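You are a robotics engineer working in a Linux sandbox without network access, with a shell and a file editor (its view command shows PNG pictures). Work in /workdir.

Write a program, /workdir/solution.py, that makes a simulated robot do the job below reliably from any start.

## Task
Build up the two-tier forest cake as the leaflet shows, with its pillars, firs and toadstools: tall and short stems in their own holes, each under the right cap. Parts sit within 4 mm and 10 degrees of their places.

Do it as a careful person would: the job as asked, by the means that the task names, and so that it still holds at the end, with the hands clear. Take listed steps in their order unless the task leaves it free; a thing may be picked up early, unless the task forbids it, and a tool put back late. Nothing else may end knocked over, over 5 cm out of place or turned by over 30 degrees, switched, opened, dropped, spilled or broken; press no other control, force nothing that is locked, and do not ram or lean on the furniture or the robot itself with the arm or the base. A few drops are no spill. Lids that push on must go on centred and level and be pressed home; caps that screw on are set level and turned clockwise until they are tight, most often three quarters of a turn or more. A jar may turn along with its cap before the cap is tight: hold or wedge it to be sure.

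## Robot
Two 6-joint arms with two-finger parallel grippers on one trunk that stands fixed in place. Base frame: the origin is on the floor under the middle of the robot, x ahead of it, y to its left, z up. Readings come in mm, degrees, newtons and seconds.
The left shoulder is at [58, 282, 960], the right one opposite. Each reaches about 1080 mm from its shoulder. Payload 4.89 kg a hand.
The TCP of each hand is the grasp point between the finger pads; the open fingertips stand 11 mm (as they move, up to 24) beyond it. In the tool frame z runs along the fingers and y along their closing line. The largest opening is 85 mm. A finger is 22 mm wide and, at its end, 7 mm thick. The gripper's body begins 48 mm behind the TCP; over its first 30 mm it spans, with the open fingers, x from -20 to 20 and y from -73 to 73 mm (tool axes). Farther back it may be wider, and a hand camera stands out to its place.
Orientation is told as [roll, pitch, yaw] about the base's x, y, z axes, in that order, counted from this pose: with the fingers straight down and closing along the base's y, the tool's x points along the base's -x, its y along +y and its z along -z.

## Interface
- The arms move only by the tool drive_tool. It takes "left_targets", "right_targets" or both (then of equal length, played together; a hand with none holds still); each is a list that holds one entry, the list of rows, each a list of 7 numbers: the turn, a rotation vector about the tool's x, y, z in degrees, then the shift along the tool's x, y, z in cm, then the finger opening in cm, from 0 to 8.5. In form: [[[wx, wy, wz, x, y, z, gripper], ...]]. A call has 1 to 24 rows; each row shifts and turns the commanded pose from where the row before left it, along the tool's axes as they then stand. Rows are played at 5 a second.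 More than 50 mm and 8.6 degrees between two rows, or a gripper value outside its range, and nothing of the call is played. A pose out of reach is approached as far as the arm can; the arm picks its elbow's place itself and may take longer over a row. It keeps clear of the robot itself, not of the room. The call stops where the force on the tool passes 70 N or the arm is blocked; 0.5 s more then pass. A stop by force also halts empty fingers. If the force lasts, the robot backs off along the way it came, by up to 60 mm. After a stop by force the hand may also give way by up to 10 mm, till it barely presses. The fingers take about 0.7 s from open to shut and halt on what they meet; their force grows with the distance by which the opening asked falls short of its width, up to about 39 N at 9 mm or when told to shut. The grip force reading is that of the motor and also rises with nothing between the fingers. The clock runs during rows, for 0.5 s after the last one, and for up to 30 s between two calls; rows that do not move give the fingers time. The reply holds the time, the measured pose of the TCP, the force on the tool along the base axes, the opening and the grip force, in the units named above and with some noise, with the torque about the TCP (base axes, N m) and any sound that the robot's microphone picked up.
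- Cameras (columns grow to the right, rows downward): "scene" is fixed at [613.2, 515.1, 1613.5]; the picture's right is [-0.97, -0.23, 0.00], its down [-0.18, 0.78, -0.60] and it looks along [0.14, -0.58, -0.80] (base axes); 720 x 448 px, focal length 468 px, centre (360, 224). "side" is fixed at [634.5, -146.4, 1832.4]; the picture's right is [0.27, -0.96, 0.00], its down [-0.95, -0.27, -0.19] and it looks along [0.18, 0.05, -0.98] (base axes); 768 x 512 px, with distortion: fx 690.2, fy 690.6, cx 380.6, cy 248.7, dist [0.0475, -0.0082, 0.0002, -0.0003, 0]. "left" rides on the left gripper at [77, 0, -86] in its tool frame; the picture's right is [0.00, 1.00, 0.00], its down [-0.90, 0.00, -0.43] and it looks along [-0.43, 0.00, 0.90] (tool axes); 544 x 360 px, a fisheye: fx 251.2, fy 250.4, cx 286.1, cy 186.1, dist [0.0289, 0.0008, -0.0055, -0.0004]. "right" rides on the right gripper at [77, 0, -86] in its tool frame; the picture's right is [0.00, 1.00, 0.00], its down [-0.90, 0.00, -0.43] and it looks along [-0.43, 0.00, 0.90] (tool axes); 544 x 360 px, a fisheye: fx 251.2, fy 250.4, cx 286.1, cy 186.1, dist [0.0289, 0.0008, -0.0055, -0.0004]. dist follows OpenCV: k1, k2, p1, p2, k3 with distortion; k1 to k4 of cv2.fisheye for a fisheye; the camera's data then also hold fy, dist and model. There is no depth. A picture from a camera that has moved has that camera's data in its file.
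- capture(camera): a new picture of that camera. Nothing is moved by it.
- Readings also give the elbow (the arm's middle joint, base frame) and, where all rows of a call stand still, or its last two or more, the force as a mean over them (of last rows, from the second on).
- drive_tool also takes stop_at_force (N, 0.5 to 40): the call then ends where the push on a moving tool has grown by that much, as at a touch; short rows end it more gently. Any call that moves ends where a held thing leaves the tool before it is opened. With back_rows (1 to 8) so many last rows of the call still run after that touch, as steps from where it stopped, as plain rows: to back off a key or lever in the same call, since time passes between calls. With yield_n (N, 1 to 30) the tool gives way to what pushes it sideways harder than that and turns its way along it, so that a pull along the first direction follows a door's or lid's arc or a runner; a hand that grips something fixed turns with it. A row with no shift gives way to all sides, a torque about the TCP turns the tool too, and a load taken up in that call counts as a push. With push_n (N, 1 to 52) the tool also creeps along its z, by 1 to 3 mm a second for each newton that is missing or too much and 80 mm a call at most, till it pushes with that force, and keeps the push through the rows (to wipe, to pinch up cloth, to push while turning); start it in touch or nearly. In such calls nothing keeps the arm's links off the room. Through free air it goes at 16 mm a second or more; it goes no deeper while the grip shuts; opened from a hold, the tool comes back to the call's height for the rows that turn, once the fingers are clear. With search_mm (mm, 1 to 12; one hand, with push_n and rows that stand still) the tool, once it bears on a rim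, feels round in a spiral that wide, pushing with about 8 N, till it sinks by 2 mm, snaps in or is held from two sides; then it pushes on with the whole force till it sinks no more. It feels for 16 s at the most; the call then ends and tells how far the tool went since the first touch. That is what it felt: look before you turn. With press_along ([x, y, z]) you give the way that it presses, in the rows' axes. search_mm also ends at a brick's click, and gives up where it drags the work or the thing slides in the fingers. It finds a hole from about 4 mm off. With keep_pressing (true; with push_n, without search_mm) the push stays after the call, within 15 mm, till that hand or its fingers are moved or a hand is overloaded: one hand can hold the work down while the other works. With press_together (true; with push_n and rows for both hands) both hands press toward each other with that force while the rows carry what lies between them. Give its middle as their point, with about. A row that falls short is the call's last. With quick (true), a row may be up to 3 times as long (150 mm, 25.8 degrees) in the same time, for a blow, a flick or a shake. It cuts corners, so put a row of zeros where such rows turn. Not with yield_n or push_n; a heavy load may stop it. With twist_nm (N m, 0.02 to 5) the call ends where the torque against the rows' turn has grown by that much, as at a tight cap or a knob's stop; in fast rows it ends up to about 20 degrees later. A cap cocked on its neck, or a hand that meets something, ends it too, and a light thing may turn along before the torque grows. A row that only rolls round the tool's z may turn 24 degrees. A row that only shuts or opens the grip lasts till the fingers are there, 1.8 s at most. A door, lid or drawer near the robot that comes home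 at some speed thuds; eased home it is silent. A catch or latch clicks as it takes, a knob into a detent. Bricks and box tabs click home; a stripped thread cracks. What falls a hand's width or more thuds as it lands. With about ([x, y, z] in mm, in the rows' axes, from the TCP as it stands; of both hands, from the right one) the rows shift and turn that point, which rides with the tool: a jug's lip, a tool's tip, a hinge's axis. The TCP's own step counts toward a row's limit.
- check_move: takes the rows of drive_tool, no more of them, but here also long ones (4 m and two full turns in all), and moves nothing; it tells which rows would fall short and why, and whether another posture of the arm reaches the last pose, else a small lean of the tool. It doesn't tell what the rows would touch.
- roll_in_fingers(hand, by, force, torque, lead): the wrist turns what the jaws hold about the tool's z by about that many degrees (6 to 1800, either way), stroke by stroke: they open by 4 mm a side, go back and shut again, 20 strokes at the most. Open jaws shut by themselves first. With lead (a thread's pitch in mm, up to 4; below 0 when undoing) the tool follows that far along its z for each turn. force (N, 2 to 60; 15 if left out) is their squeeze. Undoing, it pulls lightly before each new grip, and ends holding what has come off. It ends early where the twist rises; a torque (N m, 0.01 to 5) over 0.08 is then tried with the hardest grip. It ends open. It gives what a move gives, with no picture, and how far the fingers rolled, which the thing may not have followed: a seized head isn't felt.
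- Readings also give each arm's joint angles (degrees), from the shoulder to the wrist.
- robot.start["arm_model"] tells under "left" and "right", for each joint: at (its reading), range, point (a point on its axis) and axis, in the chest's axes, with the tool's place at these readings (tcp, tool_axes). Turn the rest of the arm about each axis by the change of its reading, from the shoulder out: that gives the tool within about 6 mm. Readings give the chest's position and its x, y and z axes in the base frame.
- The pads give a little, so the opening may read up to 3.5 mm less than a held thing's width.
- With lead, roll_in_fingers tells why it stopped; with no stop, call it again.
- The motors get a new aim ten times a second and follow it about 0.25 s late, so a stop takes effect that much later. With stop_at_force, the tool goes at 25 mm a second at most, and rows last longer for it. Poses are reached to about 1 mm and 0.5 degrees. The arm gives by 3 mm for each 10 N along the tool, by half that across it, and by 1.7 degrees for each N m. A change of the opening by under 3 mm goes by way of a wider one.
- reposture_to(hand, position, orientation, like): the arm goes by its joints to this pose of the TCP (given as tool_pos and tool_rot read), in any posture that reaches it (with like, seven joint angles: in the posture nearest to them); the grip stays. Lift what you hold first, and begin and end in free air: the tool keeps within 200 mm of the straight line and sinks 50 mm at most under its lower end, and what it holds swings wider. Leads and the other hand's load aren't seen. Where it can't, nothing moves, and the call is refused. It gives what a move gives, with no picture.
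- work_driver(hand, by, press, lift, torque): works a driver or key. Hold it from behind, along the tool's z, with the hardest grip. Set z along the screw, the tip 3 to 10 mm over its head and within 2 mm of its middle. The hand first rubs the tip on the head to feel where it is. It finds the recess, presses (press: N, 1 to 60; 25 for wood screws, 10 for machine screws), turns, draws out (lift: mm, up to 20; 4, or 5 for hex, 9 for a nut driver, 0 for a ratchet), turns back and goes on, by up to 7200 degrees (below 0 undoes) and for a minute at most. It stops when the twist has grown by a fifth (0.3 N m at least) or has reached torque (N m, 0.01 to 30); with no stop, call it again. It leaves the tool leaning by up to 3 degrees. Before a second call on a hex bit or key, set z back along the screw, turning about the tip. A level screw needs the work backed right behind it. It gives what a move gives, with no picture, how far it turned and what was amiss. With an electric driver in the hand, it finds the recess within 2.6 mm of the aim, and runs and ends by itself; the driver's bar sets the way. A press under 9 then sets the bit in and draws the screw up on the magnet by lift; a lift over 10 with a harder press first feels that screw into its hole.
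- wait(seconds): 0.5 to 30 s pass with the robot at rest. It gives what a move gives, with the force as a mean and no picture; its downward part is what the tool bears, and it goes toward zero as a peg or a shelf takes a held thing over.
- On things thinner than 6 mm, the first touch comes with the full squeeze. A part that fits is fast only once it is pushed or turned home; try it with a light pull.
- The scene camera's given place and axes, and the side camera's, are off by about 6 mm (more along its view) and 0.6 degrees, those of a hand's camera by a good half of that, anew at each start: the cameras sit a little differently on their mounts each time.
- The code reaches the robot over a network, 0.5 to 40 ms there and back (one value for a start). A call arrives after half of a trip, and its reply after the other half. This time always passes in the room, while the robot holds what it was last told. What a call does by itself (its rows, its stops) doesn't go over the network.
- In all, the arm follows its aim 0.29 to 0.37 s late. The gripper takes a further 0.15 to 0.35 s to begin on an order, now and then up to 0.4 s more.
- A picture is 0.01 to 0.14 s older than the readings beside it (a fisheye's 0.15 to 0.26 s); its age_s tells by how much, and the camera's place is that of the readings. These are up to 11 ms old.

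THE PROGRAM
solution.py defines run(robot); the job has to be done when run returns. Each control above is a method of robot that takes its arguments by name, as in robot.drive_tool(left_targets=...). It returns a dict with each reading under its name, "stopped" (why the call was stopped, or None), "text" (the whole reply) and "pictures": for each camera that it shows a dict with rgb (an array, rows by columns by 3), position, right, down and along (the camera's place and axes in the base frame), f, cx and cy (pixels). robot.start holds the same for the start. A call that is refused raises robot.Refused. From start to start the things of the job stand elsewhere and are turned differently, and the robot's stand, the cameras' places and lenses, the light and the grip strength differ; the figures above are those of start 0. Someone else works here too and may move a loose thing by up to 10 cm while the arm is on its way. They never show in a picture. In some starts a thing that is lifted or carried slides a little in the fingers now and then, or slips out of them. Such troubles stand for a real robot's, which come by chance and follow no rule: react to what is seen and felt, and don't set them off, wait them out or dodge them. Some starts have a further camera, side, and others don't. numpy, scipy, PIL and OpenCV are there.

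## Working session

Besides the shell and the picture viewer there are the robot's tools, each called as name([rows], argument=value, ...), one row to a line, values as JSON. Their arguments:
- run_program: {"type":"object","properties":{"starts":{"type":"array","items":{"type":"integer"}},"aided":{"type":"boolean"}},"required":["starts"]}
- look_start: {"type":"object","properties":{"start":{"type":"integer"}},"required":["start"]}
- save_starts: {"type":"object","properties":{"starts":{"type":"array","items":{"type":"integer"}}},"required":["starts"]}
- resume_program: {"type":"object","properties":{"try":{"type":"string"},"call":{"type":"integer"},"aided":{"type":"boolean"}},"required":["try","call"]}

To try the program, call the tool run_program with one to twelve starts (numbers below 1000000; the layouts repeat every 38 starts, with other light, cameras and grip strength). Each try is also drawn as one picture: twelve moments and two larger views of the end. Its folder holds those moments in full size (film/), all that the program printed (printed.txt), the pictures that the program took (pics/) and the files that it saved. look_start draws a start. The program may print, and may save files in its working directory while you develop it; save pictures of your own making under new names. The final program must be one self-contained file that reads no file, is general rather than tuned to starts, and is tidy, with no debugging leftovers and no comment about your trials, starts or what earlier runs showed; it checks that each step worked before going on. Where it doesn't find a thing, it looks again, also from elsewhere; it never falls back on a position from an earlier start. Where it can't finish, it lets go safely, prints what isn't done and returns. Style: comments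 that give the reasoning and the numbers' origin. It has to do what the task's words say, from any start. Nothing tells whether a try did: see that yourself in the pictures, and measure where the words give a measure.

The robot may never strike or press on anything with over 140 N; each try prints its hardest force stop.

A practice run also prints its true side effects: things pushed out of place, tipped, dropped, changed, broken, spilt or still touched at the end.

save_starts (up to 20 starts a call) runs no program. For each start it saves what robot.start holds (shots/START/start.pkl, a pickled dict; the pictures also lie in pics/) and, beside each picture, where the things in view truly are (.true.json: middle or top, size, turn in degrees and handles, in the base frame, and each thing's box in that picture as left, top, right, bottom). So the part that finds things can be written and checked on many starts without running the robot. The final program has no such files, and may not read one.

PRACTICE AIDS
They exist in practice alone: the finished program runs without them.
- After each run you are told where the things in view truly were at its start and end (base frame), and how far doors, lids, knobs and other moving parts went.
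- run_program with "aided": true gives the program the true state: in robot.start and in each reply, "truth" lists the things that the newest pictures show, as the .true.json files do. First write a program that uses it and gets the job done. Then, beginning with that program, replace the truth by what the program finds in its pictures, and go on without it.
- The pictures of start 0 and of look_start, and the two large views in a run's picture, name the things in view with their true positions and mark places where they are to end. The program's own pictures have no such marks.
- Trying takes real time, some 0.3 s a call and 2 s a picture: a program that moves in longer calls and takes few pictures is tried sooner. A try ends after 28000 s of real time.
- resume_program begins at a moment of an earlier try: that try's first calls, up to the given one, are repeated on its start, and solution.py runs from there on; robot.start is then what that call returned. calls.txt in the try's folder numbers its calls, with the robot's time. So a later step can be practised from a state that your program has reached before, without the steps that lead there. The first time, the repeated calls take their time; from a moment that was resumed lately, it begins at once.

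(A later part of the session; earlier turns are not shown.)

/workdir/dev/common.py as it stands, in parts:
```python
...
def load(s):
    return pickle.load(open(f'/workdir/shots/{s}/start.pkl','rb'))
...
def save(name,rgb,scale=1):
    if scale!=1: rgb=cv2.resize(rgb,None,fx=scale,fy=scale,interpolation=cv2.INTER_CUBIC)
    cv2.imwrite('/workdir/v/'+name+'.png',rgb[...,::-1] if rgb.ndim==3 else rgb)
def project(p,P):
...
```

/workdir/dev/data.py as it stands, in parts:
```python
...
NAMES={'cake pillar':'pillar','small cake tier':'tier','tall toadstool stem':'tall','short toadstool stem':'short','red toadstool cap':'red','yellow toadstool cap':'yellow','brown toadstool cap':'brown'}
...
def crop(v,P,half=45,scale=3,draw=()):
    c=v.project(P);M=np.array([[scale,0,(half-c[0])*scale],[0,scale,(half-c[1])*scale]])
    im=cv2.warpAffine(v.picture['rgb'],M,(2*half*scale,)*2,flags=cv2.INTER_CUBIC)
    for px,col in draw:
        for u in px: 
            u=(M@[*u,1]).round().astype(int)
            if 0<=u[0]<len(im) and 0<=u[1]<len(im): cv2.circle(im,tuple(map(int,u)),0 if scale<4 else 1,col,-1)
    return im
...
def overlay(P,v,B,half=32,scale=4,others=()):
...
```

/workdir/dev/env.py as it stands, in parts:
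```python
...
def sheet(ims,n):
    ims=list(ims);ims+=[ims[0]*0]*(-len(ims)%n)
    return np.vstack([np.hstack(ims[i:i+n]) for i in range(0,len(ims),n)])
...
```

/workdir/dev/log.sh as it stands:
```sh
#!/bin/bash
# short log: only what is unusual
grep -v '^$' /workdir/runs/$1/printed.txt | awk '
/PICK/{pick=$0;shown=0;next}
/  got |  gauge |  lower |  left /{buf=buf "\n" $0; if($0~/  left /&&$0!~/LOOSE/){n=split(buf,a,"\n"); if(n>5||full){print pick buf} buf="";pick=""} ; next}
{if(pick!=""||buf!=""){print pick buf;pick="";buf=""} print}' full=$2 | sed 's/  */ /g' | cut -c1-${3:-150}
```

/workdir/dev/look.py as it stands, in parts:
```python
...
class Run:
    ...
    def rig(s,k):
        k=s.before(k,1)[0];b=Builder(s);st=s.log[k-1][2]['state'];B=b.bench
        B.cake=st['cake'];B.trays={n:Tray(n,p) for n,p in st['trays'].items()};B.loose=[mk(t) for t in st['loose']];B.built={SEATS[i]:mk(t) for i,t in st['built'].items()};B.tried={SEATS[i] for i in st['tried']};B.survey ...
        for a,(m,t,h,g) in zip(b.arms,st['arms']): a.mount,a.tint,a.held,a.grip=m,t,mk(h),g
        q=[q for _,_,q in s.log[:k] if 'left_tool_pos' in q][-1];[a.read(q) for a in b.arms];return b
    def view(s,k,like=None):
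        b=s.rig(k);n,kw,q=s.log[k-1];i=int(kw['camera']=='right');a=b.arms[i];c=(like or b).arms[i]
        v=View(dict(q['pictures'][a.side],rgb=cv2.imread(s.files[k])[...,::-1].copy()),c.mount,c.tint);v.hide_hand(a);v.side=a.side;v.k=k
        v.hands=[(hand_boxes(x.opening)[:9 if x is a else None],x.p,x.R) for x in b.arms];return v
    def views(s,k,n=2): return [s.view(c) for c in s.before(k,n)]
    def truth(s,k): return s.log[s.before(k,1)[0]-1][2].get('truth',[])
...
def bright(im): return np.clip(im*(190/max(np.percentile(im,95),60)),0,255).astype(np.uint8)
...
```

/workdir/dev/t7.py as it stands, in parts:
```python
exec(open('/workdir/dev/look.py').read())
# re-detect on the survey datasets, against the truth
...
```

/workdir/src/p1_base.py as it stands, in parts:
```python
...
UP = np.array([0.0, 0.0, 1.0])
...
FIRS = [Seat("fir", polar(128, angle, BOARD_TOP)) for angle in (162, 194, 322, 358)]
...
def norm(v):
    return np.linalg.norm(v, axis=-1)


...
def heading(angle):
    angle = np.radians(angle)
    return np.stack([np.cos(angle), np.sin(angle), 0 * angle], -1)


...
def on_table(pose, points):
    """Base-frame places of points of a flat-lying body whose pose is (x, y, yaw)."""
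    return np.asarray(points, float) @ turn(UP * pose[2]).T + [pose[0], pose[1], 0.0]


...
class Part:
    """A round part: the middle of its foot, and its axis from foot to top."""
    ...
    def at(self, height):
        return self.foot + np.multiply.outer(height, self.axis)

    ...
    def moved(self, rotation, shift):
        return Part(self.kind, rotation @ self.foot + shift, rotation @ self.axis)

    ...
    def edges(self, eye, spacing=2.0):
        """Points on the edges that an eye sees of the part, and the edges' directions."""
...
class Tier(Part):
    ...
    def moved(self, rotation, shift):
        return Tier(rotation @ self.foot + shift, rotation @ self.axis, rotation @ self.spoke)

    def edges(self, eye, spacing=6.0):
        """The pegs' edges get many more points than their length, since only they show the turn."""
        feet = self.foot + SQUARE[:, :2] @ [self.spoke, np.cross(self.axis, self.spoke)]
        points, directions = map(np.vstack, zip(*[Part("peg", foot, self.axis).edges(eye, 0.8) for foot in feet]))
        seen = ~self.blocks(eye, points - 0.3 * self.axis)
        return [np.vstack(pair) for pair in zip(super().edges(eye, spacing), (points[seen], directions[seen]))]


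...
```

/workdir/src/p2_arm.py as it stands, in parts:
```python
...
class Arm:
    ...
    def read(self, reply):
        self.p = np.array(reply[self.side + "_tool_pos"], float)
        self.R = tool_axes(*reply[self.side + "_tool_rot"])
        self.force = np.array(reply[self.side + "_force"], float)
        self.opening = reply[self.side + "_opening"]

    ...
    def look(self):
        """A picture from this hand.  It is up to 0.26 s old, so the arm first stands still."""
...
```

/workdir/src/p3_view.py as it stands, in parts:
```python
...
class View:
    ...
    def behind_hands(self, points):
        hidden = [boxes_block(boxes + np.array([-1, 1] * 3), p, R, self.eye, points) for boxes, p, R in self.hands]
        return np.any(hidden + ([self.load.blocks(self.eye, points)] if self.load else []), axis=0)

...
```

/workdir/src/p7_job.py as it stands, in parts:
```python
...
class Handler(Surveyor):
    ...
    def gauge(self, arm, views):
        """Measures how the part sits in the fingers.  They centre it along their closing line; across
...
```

```bash
cd /workdir; grep -v '^$' runs/011_start26/printed.txt | sed 's/  */ /g' | cut -c1-170 | tail -45; echo ======; dev/log.sh 011_start37 "" 170; echo =====; dev/log.sh 011_start34 "" 170 | head -50
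```

```text
Trouble: there is no room for the hand at the short's place
Trouble: the right arm finds no way to [777. -25. 729.]
[ 410 616] EMPTY
[ 417 628] PUT_DOWN
Trouble: there is no room for the hand at the short's place
Trouble: the right arm finds no way to [777. -25. 729.]
[ 417 628] EMPTY
[ 424 639] PUT_DOWN
Trouble: there is no room for the hand at the short's place
Trouble: the right arm finds no way to [777. -25. 729.]
[ 424 639] EMPTY
[ 431 650] PUT_DOWN
Trouble: there is no room for the hand at the short's place
Trouble: the right arm finds no way to [777. -25. 729.]
[ 431 650] EMPTY
[ 438 662] PUT_DOWN
Trouble: there is no room for the hand at the short's place
Trouble: the right arm finds no way to [777. -25. 729.]
[ 438 662] EMPTY
[ 445 673] PUT_DOWN
Trouble: there is no room for the hand at the short's place
Trouble: the right arm finds no way to [777. -25. 729.]
[ 445 673] EMPTY
[ 452 684] PUT_DOWN
Trouble: there is no room for the hand at the short's place
Trouble: the right arm finds no way to [777. -25. 729.]
[ 452 684] EMPTY
[ 459 696] PUT_DOWN
Trouble: there is no room for the hand at the short's place
Trouble: the right arm finds no way to [777. -25. 729.]
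[ 459 696] EMPTY
[ 466 707] PUT_DOWN
Trouble: there is no room for the hand at the short's place
Trouble: the right arm finds no way to [777. -25. 729.]
[ 466 707] EMPTY
[ 473 718] PUT_DOWN
Trouble: there is no room for the hand at the short's place
Trouble: the right arm finds no way to [777. -25. 729.]
[ 473 718] EMPTY
[ 480 730] PUT_DOWN
Trouble: there is no room for the hand at the short's place
Trouble: the right arm finds no way to [777. -25. 729.]
Stopped: too many troubles
Not done: ['short', 'tall', 'tall', 'brown', 'yellow', 'brown', 'red', 'yellow', 'fir', 'fir', 'fir', 'fir', 'tier', 'red']
calls 485 pics 105 cpu 62
======
[ 60 78] stock cake [851.6 -35.6 188.9] built 0 loose 20 missing {}
[ 60 78] PICK pillar [921 328 744] lean 0 sc 0.57 l tilt -30@98 (0,11) cost 7
[ 74 109] got d [-0.4 1.1 0. ] sc 0.69 open 16.0
[ 83 121] gauge d [-1.7 -0.9 0.9] ang 0.4 sc 0.53 sight 1.5 eye [-98 -99 98]
[ 90 131] lower short -0.0 off [-0. -0.6] force [-1.2 -5.1 4.5]
[ 91 133] HARD dz -0.2 [-3.1 0.1 21.3] []
[ 320 427] PICK tall [823 179 756] lean 0 sc 0.48 l tilt -20@36 (0,11) cost 8
[ 334 445] got d [-0.1 -0.3 0. ] sc 0.63 open 16.0
[ 343 457] gauge d [-0.9 -0.9 -1.3] ang 2.9 sc 0.48 sight 1.2 eye [ -35 -136 97]
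[ 349 464] lower short 1.5 off [0.5 0.3] force [ 0.3 -0.2 0.9]
[ 350 466] HARD dz -0.2 [-2.1 0.2 15.7] []
[ 391 513] PICK brown [ 689 -257 748] lean 0 sc 0.70 l tilt -20@8 (0,4) cost 27
[ 409 540] got d [-0.6 0.2 0.2] sc 0.82 open 33.9
[ 417 551] UNDER brown

[ 424 560] gauge d [-1.1 -0.4 0.3] ang 8.8 sc 0.62 sight 1.3 eye [-51 -91 189]
[ 432 571] gauge d [-0.3 -0.3 -0.2] ang 5.2 sc 0.57 sight 1.1 eye [ 50 -183 188]
[ 438 578] lower short 1.0 off [0.2 0.3] force [-0.2 0.4 1.5]
[ 439 580] HARD dz -0.3 [-1.6 0.1 16.5] []
[ 445 586] PICK yellow [ 689 -320 748] lean 0 sc 0.77 r tilt 10@8 (-4,7) cost 14
[ 457 606] got d [ 0.3 -0.6 -0.2] sc 0.85 open 30.8
[ 466 618] UNDER yellow
[ 527 699] PICK red [ 757 -320 748] lean 0 sc 0.48 r tilt -20@8 (6,5) cost 13
[ 542 724] got d [ 0.2 -0.7 0.2] sc 0.56 open 42.3
[ 550 734] UNDER red
[ 606 797] DRAW_NEARER
[ 606 797] PICK pillar [880 -33 758] lean 0 sc 0.00 r tilt -20@98 (0,11) cost 10
[ 621 825] got d [ 0.2 0.2 -0. ] sc 0.61 open 15.7
[ 624 831] REGAIN_CAKE
[ 637 855] stock cake [816.5 -35.5 189.2] built 14 loose 6 missing {}
[ 637 855] PLAN_DETOUR
[ 643 873] PICK fir [872 229 756] lean 0 sc 0.38 l tilt 0@26 (0,11) cost 5
[ 657 913] got d [ 0.5 0.1 -0. ] sc 0.48 open 28.1
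[ 658 914] PUT_DOWN

[ 667 928] gauge d [-3. -0.2 -0.5] ang 5.2 sc 0.49 sight 1.3 eye [-172 -47 122]
[ 674 936] lower short 0.5 off [1.5 0.7] force [-2.1 1.7 8.3]
[ 675 938] HARD dz -0.2 [-3.9 0.8 27.1] []
[ 681 944] PICK fir [822 178 756] lean 0 sc 0.47 r tilt 20@61 (-6,5) cost 26
[ 681 944] left d [-0.7 -0.8 -0. ] lean 0.4 sc 0.47 LOOSE
[ 696 974] got d [ 0.1 1. -0. ] sc 0.48 open 17.7
[ 707 995] gauge d [-1.1 0.4 -0.8] ang 1.9 sc 0.37 sight 1.2 eye [-37 149 152]
[ 713 1002] lower short 0.4 off [0.3 0.3] force [0.3 0.5 1. ]
[ 719 1007] left d [-0.1 -0. -0. ] lean 0.2 sc 0.38 
[ 719 1007] PLAN_DETOUR
[ 726 1021] PICK fir [873 179 756] lean 0 sc 0.39 l tilt -50@61 (-8,4) cost 38
[ 739 1062] got d [-0.6 0.7 -0.1] sc 0.37 open 17.7
[ 749 1076] gauge d [-2.6 -0.3 4.6] ang 4.5 sc 0.48 sight 1.2 eye [-190 114 153]
[ 756 1084] lower short 10.6 off [ 0.5 -1.3] force [ 0. -1.1 2.5]
[ 762 1090] gauge d [-0. -0.5 0. ] ang 0.3 sc 0.47 sight 1.2 eye [-190 109 153]
[ 769 1098] lower short 10.6 off [ 0.4 -0.6] force [ 0.5 -0.2 2.4]
[ 775 1105] gauge d [ 0.2 -0.4 -0.8] ang 0.8 sc 0.47 sight 1.2 eye [-190 108 152]
[ 783 1118] ! ['the left tool went since the first touch: [2.7, 2.2, -4.9]', 'stopped in row 2 (left hand): the held thing left the tool; the commanded pose is now the me
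Trouble: the fir has slipped out of the fingers
[ 783 1118] SEARCH
[ 796 1139] stock cake [815.7 -35.9 189.2] built 15 loose 5 missing {}
[ 796 1139] PLAN_DETOUR
Stopped: no grip has room for a fir
Not done: ['fir', 'fir', 'fir', 'tier', 'red']
calls 804 pics 146 cpu 155
=====
[ 60 74] stock cake [825.9 -93.8 262.4] built 0 loose 20 missing {}
[ 60 74] PICK pillar [955 274 744] lean 0 sc 0.54 l tilt -30@98 (0,11) cost 9
[ 74 109] got d [0. 0.7 0. ] sc 0.64 open 16.0
[ 83 120] gauge d [-1.1 -0.1 -0. ] ang 0.5 sc 0.49 sight 1.4 eye [-106 -101 102]
[ 89 130] lower short 0.7 off [ 0.5 -0.4] force [ 0.4 -0.1 0.7]
[ 90 131] HARD dz -0.2 [-1.9 1. 13.5] []
[ 280 349] PLAN_DETOUR
[ 287 358] PICK short [739 167 749] lean 94 sc 0.35 r tilt -60@32 (-8,4) cost 32
Trouble: a short is no longer where it was
[ 295 377] SEARCH
[ 307 398] stock cake [825.5 -94.3 262.5] built 6 loose 14 missing {}
[ 307 398] PLAN_DETOUR
[ 313 407] PICK short [738 167 749] lean 94 sc 0.41 r tilt -60@29 (-6,5) cost 34
Trouble: a short is no longer where it was
[ 320 422] SEARCH
[ 332 441] stock cake [825.1 -93.8 262.6] built 6 loose 14 missing {}
[ 332 441] PLAN_DETOUR
[ 374 496] PICK tall [846 251 756] lean 0 sc 0.57 l tilt -10@36 (0,11) cost 5
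[ 387 514] got d [0.3 0.4 0. ] sc 0.60 open 15.8
[ 397 524] gauge d [-0.7 -0. -0.5] ang 0.2 sc 0.46 sight 0.9 eye [ -54 -194 92]
[ 403 531] lower short 0.7 off [-0.1 0. ] force [ 0.3 -0.1 0.9]
[ 404 533] HARD dz -0.1 [-2.3 3.2 17.4] []
[ 446 589] PICK brown [ 758 -448 748] lean 1 sc 0.76 r tilt 0@8 (0,7) cost 11
[ 462 611] got d [ 0.4 0.5 -0.1] sc 0.78 open 34.7
[ 472 631] UNDER brown

[ 481 648] gauge d [ 0.1 -0.1 -1.4] ang 2.4 sc 0.63 sight 1.4 eye [-59 204 56]
[ 487 654] lower short 1.3 off [0.8 0.4] force [-0.1 0. 1.1]
[ 488 656] HARD dz -0.4 [-3. 0.2 18.1] []
[ 494 660] PICK yellow [ 706 -490 748] lean 31 sc 0.71 r tilt 0@6 (-4,7) cost 9
Trouble: the fingers shut to 0.0 mm on a yellow
[ 511 685] SEARCH
[ 521 700] stock cake [825.1 -94.4 262. ] built 10 loose 10 missing {}
[ 521 700] PICK yellow [ 771 -511 739] lean 0 sc 0.82 r tilt 0@8 (-4,7) cost 9
[ 536 718] got d [-0.5 0.2 0.2] sc 0.77 open 30.7
[ 544 727] UNDER yellow
[ 600 790] PICK red [ 744 -385 748] lean 1 sc 0.50 r tilt 0@8 (-4,7) cost 9
[ 616 812] got d [ 0.6 0.8 -0.2] sc 0.54 open 41.2
[ 624 821] UNDER red
[ 644 848] PICK yellow [ 678 -398 748] lean 0 sc 0.75 r tilt 0@8 (-4,7) cost 9
[ 660 874] got d [-0.5 -0.3 -0.3] sc 0.75 open 30.9
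[ 669 887] gauge d [ 0.7 0.1 -1. ] ang 0.6 sc 0.74 sight 1.2 eye [-186 107 54]
[ 669 887] cake d [ 0.9 -1.3 -0.2] holes 4
[ 678 896] PICK fir [893 238 756] lean 0 sc 0.54 l tilt -20@26 (-4,7) cost 10
[ 693 924] got d [ 0.7 1. -0.1] sc 0.44 open 28.3
[ 703 935] gauge d [-2.5 -0.1 1. ] ang 2.8 sc 0.32 sight 1.2 eye [-247 0 117]
[ 703 935] cake d [-1.3 0.8 0.1] holes 4

[ 709 942] lower short -0.1 off [-0.9 -0.8] force [-0.5 -0.6 1.1]
[ 710 944] HARD dz -0.4 [-4.6 1.9 18.6] []
```

```bash
cd /workdir; grep -v '^$' runs/011_start26/printed.txt | sed 's/  */ /g' | cut -c1-170 | sed -n 20,75p; echo ======; dev/log.sh 011_start34 "" 170 | tail -n +51 | head -40
```

```text
[ 189 283] PICK pillar [897 178 744] lean 0 sc 0.59 l tilt -30@98 (0,11) cost 9
[ 204 305] got d [ 0. 1.1 -0. ] sc 0.63 open 15.5
[ 215 322] gauge d [-2.8 -0.6 -2.9] ang 0.7 sc 0.49 sight 1.3 eye [-144 1 100]
[ 222 332] lower short 4.0 off [ 0.4 -0.6] force [-0.2 0.3 0.3]
[ 228 337] left d [-0.1 -0.4 0. ] lean 0.1 sc 0.55 
[ 228 337] PICK short [783 227 740] lean 0 sc 0.33 l tilt -20@26 (-4,7) cost 9
[ 244 360] got d [-1. -0.5 0. ] sc 0.51 open 15.2
[ 254 376] gauge d [-0.6 -0.2 -0.6] ang 1.1 sc 0.33 sight 1.1 eye [-125 -126 127]
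[ 260 383] lower short 1.2 off [-0. 0.4] force [ 0.1 -1.1 0.2]
[ 266 388] left d [-0.8 0.2 0. ] lean 0.0 sc 0.54 
[ 266 388] PICK short [713 63 749] lean 94 sc 0.31 l tilt -60@32 (-8,4) cost 27
Trouble: a short is no longer where it was
[ 274 401] SEARCH
[ 284 416] cake d [-2.4 -0.1 -0.5] holes 5
[ 284 416] stock cake [ 810.3 -186.6 269.5] built 5 loose 15 missing {}
[ 284 416] PICK short [713 62 749] lean 94 sc 0.42 r tilt -60@32 (-8,4) cost 28
[ 299 444] got d [ 1.1 -0.6 -0. ] sc 0.37 open 14.3
[ 308 458] gauge d [-0.5 0.3 -0.1] ang 1.1 sc 0.44 sight 1.4 eye [-107 105 101]
[ 308 458] cake d [1.7 0.5 0. ] holes 6
[ 314 465] lower short 0.8 off [0.6 0.2] force [1.5 0.5 0.3]
[ 320 470] left d [0.3 0.2 0.1] lean 0.1 sc 0.53 
[ 320 470] PLAN_DETOUR
[ 327 480] PICK short [768 -1 749] lean 94 sc 0.45 r tilt 90@26 (8,4) cost 25
[ 341 506] got d [0.8 1.2 0.3] sc 0.52 open 15.4
[ 342 507] PUT_DOWN
[ 349 521] gauge d [-5.4 0.2 5.5] ang 16.2 sc 0.26 sight 0.6 eye [ 3 111 104]
[ 354 525] gauge d [20.7 -0.1 9.1] ang 26.3 sc 0.32 sight 0.7 eye [ 4 119 84]
Trouble: there is no room for the hand at the short's place
[ 354 525] EMPTY
[ 361 537] PUT_DOWN
Trouble: there is no room for the hand at the short's place
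Trouble: the right arm finds no way to [777. -25. 729.]
[ 361 537] EMPTY
[ 368 548] PUT_DOWN
Trouble: there is no room for the hand at the short's place
Trouble: the right arm finds no way to [777. -25. 729.]
[ 368 548] EMPTY
[ 375 560] PUT_DOWN
Trouble: there is no room for the hand at the short's place
Trouble: the right arm finds no way to [777. -25. 729.]
[ 375 560] EMPTY
[ 382 571] PUT_DOWN
Trouble: there is no room for the hand at the short's place
Trouble: the right arm finds no way to [777. -25. 729.]
[ 382 571] EMPTY
[ 389 583] PUT_DOWN
Trouble: there is no room for the hand at the short's place
Trouble: the right arm finds no way to [777. -25. 729.]
[ 389 583] EMPTY
[ 396 594] PUT_DOWN
Trouble: there is no room for the hand at the short's place
Trouble: the right arm finds no way to [777. -25. 729.]
[ 396 594] EMPTY
[ 403 605] PUT_DOWN
Trouble: there is no room for the hand at the short's place
Trouble: the right arm finds no way to [777. -25. 729.]
======
[ 716 950] PICK fir [881 190 756] lean 0 sc 0.51 l tilt -30@46 (0,11) cost 9
[ 728 972] got d [ 0.9 0.7 -0. ] sc 0.48 open 24.4
[ 741 992] gauge d [-4.9 -0.2 2.4] ang 7.8 sc 0.43 sight 1.3 eye [-136 -73 159]
[ 749 1000] gauge d [ 0. -0.1 0.1] ang 1.0 sc 0.47 sight 1.1 eye [-150 -43 161]
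[ 756 1007] lower short 12.0 off [-0.1 -0.1] force [0.3 0.2 0.9]
[ 762 1012] gauge d [-0. -0.3 0.5] ang 0.1 sc 0.46 sight 1.1 eye [-149 -41 160]
[ 769 1019] lower short 11.6 off [-1.1 0.2] force [ 1.3 -0.1 0.9]
[ 775 1023] gauge d [ 0.1 -0. -0.2] ang 0.2 sc 0.48 sight 1.1 eye [-148 -41 160]
[ 782 1031] lower short 0.4 off [ 0.6 -0.3] force [-0.7 -0.8 0.2]
[ 788 1036] left d [ 0.4 0.2 -0. ] lean 0.1 sc 0.42 
[ 788 1036] PICK fir [886 334 759] lean 99 sc 0.46 l tilt -50@26 (0,7) cost 25
[ 803 1058] got d [-0.4 -0.3 0.6] sc 0.39 open 28.6
[ 815 1078] gauge d [-5.2 0.4 3. ] ang 2.7 sc 0.49 sight 0.7 eye [ -7 -207 91]
[ 822 1086] lower short 11.4 off [0.4 0.5] force [0. 1.1 1.9]
[ 828 1094] gauge d [ 0.4 0.2 -0.2] ang 0.8 sc 0.39 sight 1.4 eye [ 197 -112 157]
[ 828 1094] cake d [ 0.8 1.2 -0.3] holes 3

[ 835 1102] lower short 11.0 off [1.1 0. ] force [-0.6 0.2 0.8]
[ 841 1110] gauge d [ 0.3 0.2 -0.4] ang 1.4 sc 0.48 sight 0.8 eye [ -54 -195 95]
[ 849 1124] ! ['the left tool went since the first touch: [3.7, 0.4, -10.5]', 'stopped in row 2 (left hand): it sank and bears again, or is held from two sides; the comma
[ 892 1184] INSPECT
[ 905 1200] stock cake [827.6 -93.4 261.7] built 18 loose 2 missing {}
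[ 905 1200] PICK tier [ 905 -367 740] lean 0 sc 0.56 r tilt -10@80 (0,11) cost 5
[ 919 1221] got d [-0.2 1. -0.2] sc 0.60 open 15.7
[ 928 1238] gauge d [ 0.7 0.2 -1.8] ang 1.9 sc 0.42 sight 1.8 eye [-54 206 -61]
[ 935 1248] gauge d [ 4. -0.2 5. ] ang 3.0 sc 0.34 sight 1.8 eye [-52 213 6]
[ 942 1256] lower short 7.1 off [1. 0.9] force [-0.8 -0.5 -0.4]
[ 948 1262] gauge d [-3.1 0.2 -5.2] ang 2.4 sc 0.43 sight 1.8 eye [-238 135 -9]
[ 954 1270] lower short 1.4 off [-0.5 0.2] force [-0.1 0.5 -2. ]
[ 955 1272] HARD dz -0.2 [-1. -0.2 13.5] []
[ 999 1321] PICK red [855 -97 955] lean 1 sc 0.68 r tilt -10@6 (0,11) cost 6
[ 978 1297] got d [-0.4 0.1 0.1] sc 0.59 open 41.1
[ 987 1310] gauge d [ 0.1 0.6 -0.6] ang 1.9 sc 0.62 sight 1.2 eye [-87 145 47]
[ 993 1316] lower short -3.5 off [-0.1 0.3] force [ 0. -0.7 -0.3]
[ 999 1321] left d [-0.2 0. -4.4] lean 1.3 sc 0.68 LOOSE
[1014 1341] got d [0.5 0.7 0.1] sc 0.61 open 40.6
[1023 1347] gauge d [ 0.4 -0.1 -1.8] ang 2.7 sc 0.65 sight 1.1 eye [-46 164 47]
[1027 1352] lower short -2.9 off [-0.3 0.1] force [0.4 0.5 0.3]
[1033 1357] left d [-0.3 0.5 -2.3] lean 2.8 sc 0.56 
[1033 1357] INSPECT
```

```bash
cd /workdir; cat dev/look.py dev/data.py dev/env.py dev/sub.py; ls runs/011_start26 runs/011_start26/film
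```

```text
exec(open('/workdir/dev/data.py').read())
def mk(t):
    if t is None: return None
    p=Part(*t[:3]) if t[3] is None else Tier(*t[1:4]);p.score=t[4];return p
class Run:
    def __init__(s,d):
        s.d='/workdir/runs/'+d;s.start=pickle.load(open(s.d+'/start.pk','rb'));s.log=pickle.load(open(s.d+'/log.pk','rb'));s.Refused=Exception
        s.caps=[k for k,(n,_,_) in enumerate(s.log,1) if n=='capture']
        fs=sorted((f for f in glob.glob(s.d+'/pics/*.png') if '/000_' not in f),key=lambda f:int(os.path.basename(f).split('_')[0]));s.files=dict(zip(s.caps,fs))
    def before(s,k,n=2): return [c for c in s.caps if c<=k][-n:]
    def rig(s,k):
        k=s.before(k,1)[0];b=Builder(s);st=s.log[k-1][2]['state'];B=b.bench
        B.cake=st['cake'];B.trays={n:Tray(n,p) for n,p in st['trays'].items()};B.loose=[mk(t) for t in st['loose']];B.built={SEATS[i]:mk(t) for i,t in st['built'].items()};B.tried={SEATS[i] for i in st['tried']};B.surveyed=True
        for a,(m,t,h,g) in zip(b.arms,st['arms']): a.mount,a.tint,a.held,a.grip=m,t,mk(h),g
        q=[q for _,_,q in s.log[:k] if 'left_tool_pos' in q][-1];[a.read(q) for a in b.arms];return b
    def view(s,k,like=None):
        b=s.rig(k);n,kw,q=s.log[k-1];i=int(kw['camera']=='right');a=b.arms[i];c=(like or b).arms[i]
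        v=View(dict(q['pictures'][a.side],rgb=cv2.imread(s.files[k])[...,::-1].copy()),c.mount,c.tint);v.hide_hand(a);v.side=a.side;v.k=k
        v.hands=[(hand_boxes(x.opening)[:9 if x is a else None],x.p,x.R) for x in b.arms];return v
    def views(s,k,n=2): return [s.view(c) for c in s.before(k,n)]
    def truth(s,k): return s.log[s.before(k,1)[0]-1][2].get('truth',[])
    def text(s,k): return [l for l in s.log[k-1][2]['text'].split('\n') if not l.startswith(('chest','truth'))]
def bright(im): return np.clip(im*(190/max(np.percentile(im,95),60)),0,255).astype(np.uint8)
def calls(r,a,b):
    for k in range(a,b+1):
        n,kw,q=r.log[k-1]
        if n=='capture': print(k,'capture',kw['camera']);continue
        s='left' if 'left_targets' in kw else 'right';rows=np.array(kw[s+'_targets'][0])
        print(k,s[0],len(rows),f'g{rows[-1,6]*10:.0f}',*[f'{x}={y}' for x,y in kw.items() if 'targ' not in x],q['clock'],q[s+'_tool_pos'],q[s+'_tool_rot'],q[s+'_force'],q[s+'_opening'],*[l[:130] for l in r.text(k) if not l.startswith(('left_','right_','left joints','right joints','clock'))])
exec(open('/workdir/dev/env.py').read())
NAMES={'cake pillar':'pillar','small cake tier':'tier','tall toadstool stem':'tall','short toadstool stem':'short','red toadstool cap':'red','yellow toadstool cap':'yellow','brown toadstool cap':'brown'}
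RUNS=sorted(os.path.basename(d) for d in glob.glob('/workdir/runs/00[89]_*'))
def dataset(d):
    r,rig,vs=all_views(d);s=int(d.split('start')[1]);T=truth(s)
    c=[t for t in T if t['name']=='forest cake'][0]
    shots=[(a,v) for a,v,_ in vs]
    rig.bench.cake,_=calibrate(np.array([*c['centre'][:2],c['yaw']]),shots[2:6]+shots[11:15])
    for a,v in shots: v.remount(a.mount)
    return rig,shots,[t for t in T if t['name'] in NAMES]
def crop(v,P,half=45,scale=3,draw=()):
    c=v.project(P);M=np.array([[scale,0,(half-c[0])*scale],[0,scale,(half-c[1])*scale]])
    im=cv2.warpAffine(v.picture['rgb'],M,(2*half*scale,)*2,flags=cv2.INTER_CUBIC)
    for px,col in draw:
        for u in px: 
            u=(M@[*u,1]).round().astype(int)
            if 0<=u[0]<len(im) and 0<=u[1]<len(im): cv2.circle(im,tuple(map(int,u)),0 if scale<4 else 1,col,-1)
    return im
def board_tint(views,B):
    L=[]
    for v in views:
        pts=np.array([*B.cake[:2],BOARD_TOP])+heading(np.arange(0,360,3))*140;px=v.project(pts);L+=list(v.sample(v.log,px)[v.shows(px)&~B.hidden(v.eye,pts)])
    return np.median(L,axis=0)-[-.3,-.05,-.37]
def full(d):
    rig,shots,T=dataset(d)
    for a in rig.arms:
        vs=[v for b,v in shots if b is a];t=board_tint(vs,rig.bench)
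        for v in vs: v.tint=t
    return rig,[v for _,v in shots],T
def nearest(P,T):
    c=[(norm(P.middle-t['centre']),k) for k,t in enumerate(T) if NAMES[t['name']]==P.kind]
    return T[min(c)[1]] if c else None
def overlay(P,v,B,half=32,scale=4,others=()):
    dr=[]
    for Q,col in ((P,(0,255,255)),)+tuple((o,(255,0,255)) for o in others):
        pts,_=Q.edges(v.eye);ok=~B.hidden(v.eye,pts,[P,Q])&~v.behind_hands(pts);dr.append((v.project(pts[ok]),col))
    im=crop(v,P.middle,half,scale);im=np.clip(im*(170/max(np.percentile(im,90),60)),0,255).astype(np.uint8);c=v.project(P.middle)
    for px,col in dr:
        for u in ((px-c+half)*scale).round().astype(int):
            if 0<=u.min() and u.max()<len(im)-1: im[u[1]:u[1]+1,u[0]:u[0]+2]=col
    return im
"""exec's the source parts into one namespace, for offline work."""
import sys,os,time;sys.path.insert(0,'/workdir/dev')
from common import load,save,pickle,glob,truth,json
for _f in sorted(glob.glob('/workdir/src/p[0-9]*.py')): exec(compile(open(_f).read(),_f,'exec'))
np.set_printoptions(precision=2,suppress=True,linewidth=200)
class Rb:
    def __init__(s,n): s.start=load(n)
def read_run(d):
    """start, and the log with pictures put back."""
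    d=d if d.startswith('/') else '/workdir/runs/'+d
    st=pickle.load(open(d+'/start.pk','rb'));log=pickle.load(open(d+'/log.pk','rb'))
    fs=iter(sorted((f for f in glob.glob(d+'/pics/*.png') if '/000_' not in f),key=lambda f:int(os.path.basename(f).split('_')[0])))
    for n,kw,r in log:
        for c,p in r['pictures'].items():
            f=next(fs);assert f.endswith(c+'.png');p['rgb']=cv2.imread(f)[...,::-1].copy()
    return st,log
class Replay:
    class Refused(Exception): pass
    def __init__(s,d): s.start,s.log=read_run(d);s.k=0
    def __getattr__(s,name):
        def call(**kw):
            n,k,r=s.log[s.k];s.k+=1;assert n==name,(s.k,n,name);return r
        return call
def all_views(d):
    """A rig and (arm, view, call) for every capture of a run."""
    r=Replay(d);rig=Rig(r);out=[]
    for k,(n,kw,q) in enumerate(r.log,1):
        if 'left_tool_pos' in q: [a.read(q) for a in rig.arms]
        if n=='capture':
            a=rig.arms[kw['camera']=='right'];v=View(q['pictures'][a.side]);v.hide_hand(a)
            v.hands=[(hand_boxes(b.opening)[:9 if b is a else None],b.p,b.R) for b in rig.arms];out.append((a,v,k))
    return r,rig,out
def sheet(ims,n):
    ims=list(ims);ims+=[ims[0]*0]*(-len(ims)%n)
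    return np.vstack([np.hstack(ims[i:i+n]) for i in range(0,len(ims),n)])
if os.path.exists('/workdir/v/a.png'): os.remove('/workdir/v/a.png')
def sub(f,a,b):
    f='/workdir/src/'+f+'.py' if '/' not in f else f
    s=open(f).read();assert s.count(a)==1,(f,a,s.count(a));open(f,'w').write(s.replace(a,b))
def between(f,a,b,new):
    f='/workdir/src/'+f+'.py' if '/' not in f else f
    s=open(f).read();assert s.count(a)==1,(f,a,s.count(a));i=s.index(a);j=s.index(b,i) if b else len(s);open(f,'w').write(s[:i]+new+s[j:])
runs/011_start26:
calls.txt
film
film.png
log.pk
pics
printed.txt
solution.py
start.pk

runs/011_start26/film:
00_0s.png
01_31s.png
02_54s.png
03_110s.png
04_139s.png
05_178s.png
06_222s.png
07_280s.png
08_349s.png
09_491s.png
10_611s.png
11_743s.png
```

```bash
cd /workdir; cat > dev/t4.py <<'E'
exec(open('/workdir/dev/look.py').read())
ims=[]
for d,ks in (('011_start34',(749,762,815,828)),('011_start37',(749,762))):
    r=Run(d)
    for k in ks:
        nxt=[c for c in r.caps if c>k][0]
        b=r.rig(k);b2=r.rig(nxt);vs=r.views(k)
        i=[j for j,a in enumerate(b.arms) if a.held][0];a=b.arms[i];held=b2.arms[i].held
        P=held.moved(a.R,a.p)
        hole=min((on_table(b2.bench.cake,s.mouth) for s in FIRS),key=lambda m:norm(m-P.foot))
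        print(d,k,P.foot-hole,P.axis,a.R[:,1],a.R[:,2])
        for v in vs:
            H=Part('peg',hole-8*UP);H.outline=np.array([(7.9,4.6),(8,4.6)])
            im=overlay(P,v,b.bench,half=66 if v.side!=a.side else 110,scale=3 if v.side!=a.side else 1.8) if 0 else None
            c=v.project(P.at(20.0));half=60;sc=3
            im=bright(crop(v,P.at(25.0),half,sc));c=v.project(P.at(25.0))
            pts,_=P.edges(v.eye,1.5);ok=~v.behind_hands(pts)
            for px,col in ((v.project(pts[ok]),(0,255,255)),(v.project(hole+4.6*heading(np.arange(0,360,20))),(255,0,255))):
                for u in ((px-c+half)*sc).round().astype(int):
                    if 0<=u.min() and u.max()<len(im)-1: im[u[1]:u[1]+1,u[0]:u[0]+2]=col
            ims.append(im)
save('a',sheet(ims,4))
E
python3 dev/t4.py
```

```text
011_start34 749 [-1.51  0.58 13.36] [ 0.01 -0.02  1.  ] [ 0.86  0.5  -0.  ] [ 0.18 -0.32 -0.93]
011_start34 762 [ 0.01 -0.31 13.11] [-0.    0.01  1.  ] [ 0.86  0.5  -0.  ] [ 0.2  -0.35 -0.92]
011_start34 815 [ 2.46  4.85 17.75] [-0.04 -0.03  1.  ] [-0.5   0.87 -0.  ] [ 0.66  0.38 -0.64]
011_start34 828 [ 0.07 -0.54 13.61] [-0.02 -0.01  1.  ] [-0.5   0.86 -0.01] [ 0.64  0.37 -0.67]
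011_start37 749 [ 0.54 -2.99 14.13] [-0.    0.08  1.  ] [1. 0. 0.] [ 0.   -0.76 -0.65]
011_start37 762 [ 0.28  1.12 13.98] [ 0.01 -0.    1.  ] [ 1. -0. -0.] [-0.   -0.71 -0.71]
```

View /workdir/v/a.png

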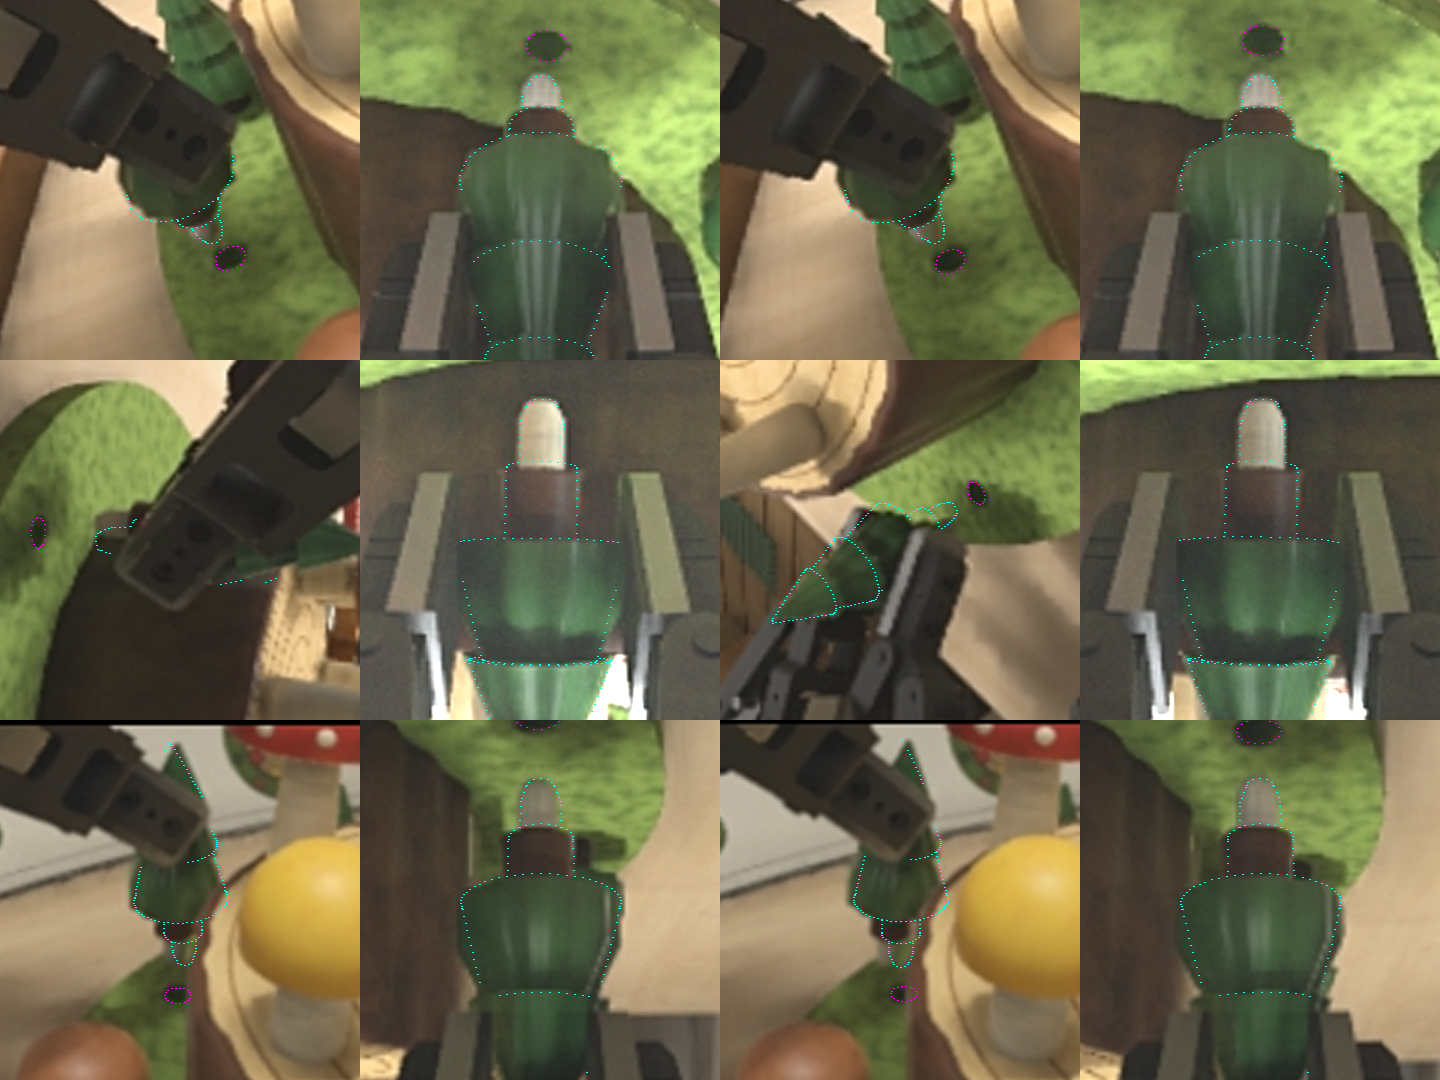

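```bash
cd /workdir; cat > dev/samples.py <<'E'
"""Collects, from recorded runs, the pairs of pictures that gauged a held part."""
exec(open('/workdir/dev/look.py').read())
import re
def gauges(d):
    r=Run(d);out=[]
    for line in open(r.d+'/printed.txt'):
        m=re.match(r'\[ *(\d+) +\d+\] +gauge',line)
        if not m: continue
        k=int(m[1]);nxt=[c for c in r.caps if c>k]
        if not nxt: continue
        b=r.rig(k);i=[j for j,a in enumerate(b.arms) if a.held]
        if not i: continue
        a=b.arms[i[0]];vs=r.views(k)
        if vs[0].side==vs[1].side or vs[1].k-vs[0].k>3: vs=vs[1:]
        T=[t for t in r.truth(k) if NAMES.get(t['name'])==a.held.kind]
        t=min(T,key=lambda t:norm(t['centre']-a.load().middle)) if T else None
        if t and norm(t['centre']-a.load().middle)>25: t=None
        out.append((d,k,b,a,vs,t))
    return r,out
E
cat > dev/t4.py <<'E'
exec(open('/workdir/dev/samples.py').read())
r,G=gauges('011_start34')
for d,k,b,a,vs,t in G:
    b.gauge(a,vs);P=a.load()
    print(k,P.kind,len(vs),t and (P.middle-t['centre'])@a.R,t and t.get('size'))
print(t)
E
time python3 dev/t4.py
```

```text
83 pillar 2 [-1.11 -0.54 -0.29] [16.0, 16.0, 115.0]
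121 pillar 2 [-1.38  0.08 -0.06] [16.0, 16.0, 115.0]
158 pillar 2 [-1.04 -0.27  0.06] [16.0, 16.0, 115.0]
195 pillar 2 [-0.94 -0.44 -0.11] [16.0, 16.0, 115.0]
232 short 2 [-0.46 -0.15 -0.27] [16.0, 16.0, 42.0]
269 short 2 [-0.78  0.09  0.92] [16.0, 16.0, 42.0]
362 short 2 [-0.59  0.33 -0.72] [16.0, 16.0, 42.0]
397 tall 2 [-0.75  0.55 -0.05] [18.0, 18.0, 65.0]
434 tall 2 [0.05 0.32 0.  ] [18.0, 18.0, 65.0]
481 brown 2 [-0.01 -0.42 -1.27] [35.0, 35.0, 20.0]
551 yellow 2 [ 0.11 -0.14 -0.32] [31.0, 31.0, 22.0]
588 brown 2 [ 0.7   0.62 -0.84] [35.0, 35.0, 20.0]
633 red 2 None None
669 yellow 2 [ 1.47 -0.3  -0.82] [31.0, 31.0, 22.0]
703 fir 2 None None
741 fir 2 None None
749 fir 2 None None
762 fir 2 None None
775 fir 2 None None
815 fir 2 None None
828 fir 2 None None
841 fir 2 None None
882 fir 2 None None
928 tier 2 [-1.19 -0.77 -4.71] [126.0, 126.0, 102.0]
935 tier 2 [ 0.13 -0.75  0.71] [126.0, 126.0, 102.0]
948 tier 2 [-0.37  0.17 -5.32] [126.0, 126.0, 102.0]
987 red 2 [-0.09  0.12 -0.22] [42.0, 42.0, 21.0]
1023 red 2 [ 1.27 -0.28 -0.85] [42.0, 42.0, 21.0]
1070 red 2 [ 0.43 -0.1   0.46] [42.0, 42.0, 21.0]
1107 red 2 [ 0.48 -0.49 -0.63] [42.0, 42.0, 21.0]
1144 red 2 [ 0.85 -0.27 -0.29] [42.0, 42.0, 21.0]
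1182 red 2 [ 0.34  0.5  -0.91] [42.0, 42.0, 21.0]
{'name': 'red toadstool cap', 'centre': [855.0, -98.0, 991.0], 'size': [42.0, 42.0, 21.0], 'yaw': 60.0, 'tilt': 1, 'foot_top_z': [980.0, 1002.0]}
real	0m39.599s
user	0m55.145s
sys	0m0.540s
```

```bash
cd /workdir; cat > dev/t4.py <<'E'
exec(open('/workdir/dev/samples.py').read())
r,G=gauges('011_start34')
ims=[]
for d,k,b,a,vs,t in G:
    if a.held.kind!='tier': continue
    b.gauge(a,vs) if k>930 else None
    P=a.load();print(k,t,P.foot,P.axis)
    P=Part('tier',np.array(t['centre'])-51*P.axis,P.axis)
    v=vs[0];v.load=None
    ims.append(overlay(P,v,b.bench,half=110,scale=3))
b=r.rig(919);P=[p for p in r.rig(906).bench.loose if p.kind=='tier'][0]
for v in r.views(914,2)+[r.view(k) for k in r.caps[16:17]]:
    ims.append(overlay(P,v,Run.rig(r,914).bench,half=110,scale=3))
save('a',sheet(ims,2)[:1320])
E
time python3 dev/t4.py
```

```text
928 {'name': 'small cake tier', 'centre': [637.0, -37.0, 1050.0], 'size': [126.0, 126.0, 102.0], 'yaw': -119.0, 'tilt': 0, 'foot_top_z': [998.0, 1101.0]} [637.98 -37.45 998.62] [0.01 0.   1.  ]
935 {'name': 'small cake tier', 'centre': [855.0, -97.0, 933.0], 'size': [126.0, 126.0, 102.0], 'yaw': -89.0, 'tilt': 1, 'foot_top_z': [881.0, 985.0]} [853.36 -99.38 881.35] [0.04 0.03 1.  ]
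948 {'name': 'small cake tier', 'centre': [857.0, -97.0, 938.0], 'size': [126.0, 126.0, 102.0], 'yaw': -93.0, 'tilt': 3, 'foot_top_z': [883.0, 993.0]} [858.11 -95.74 892.34] [-0.04 -0.03  1.  ]
real	0m6.537s
user	0m11.107s
sys	0m0.331s
```

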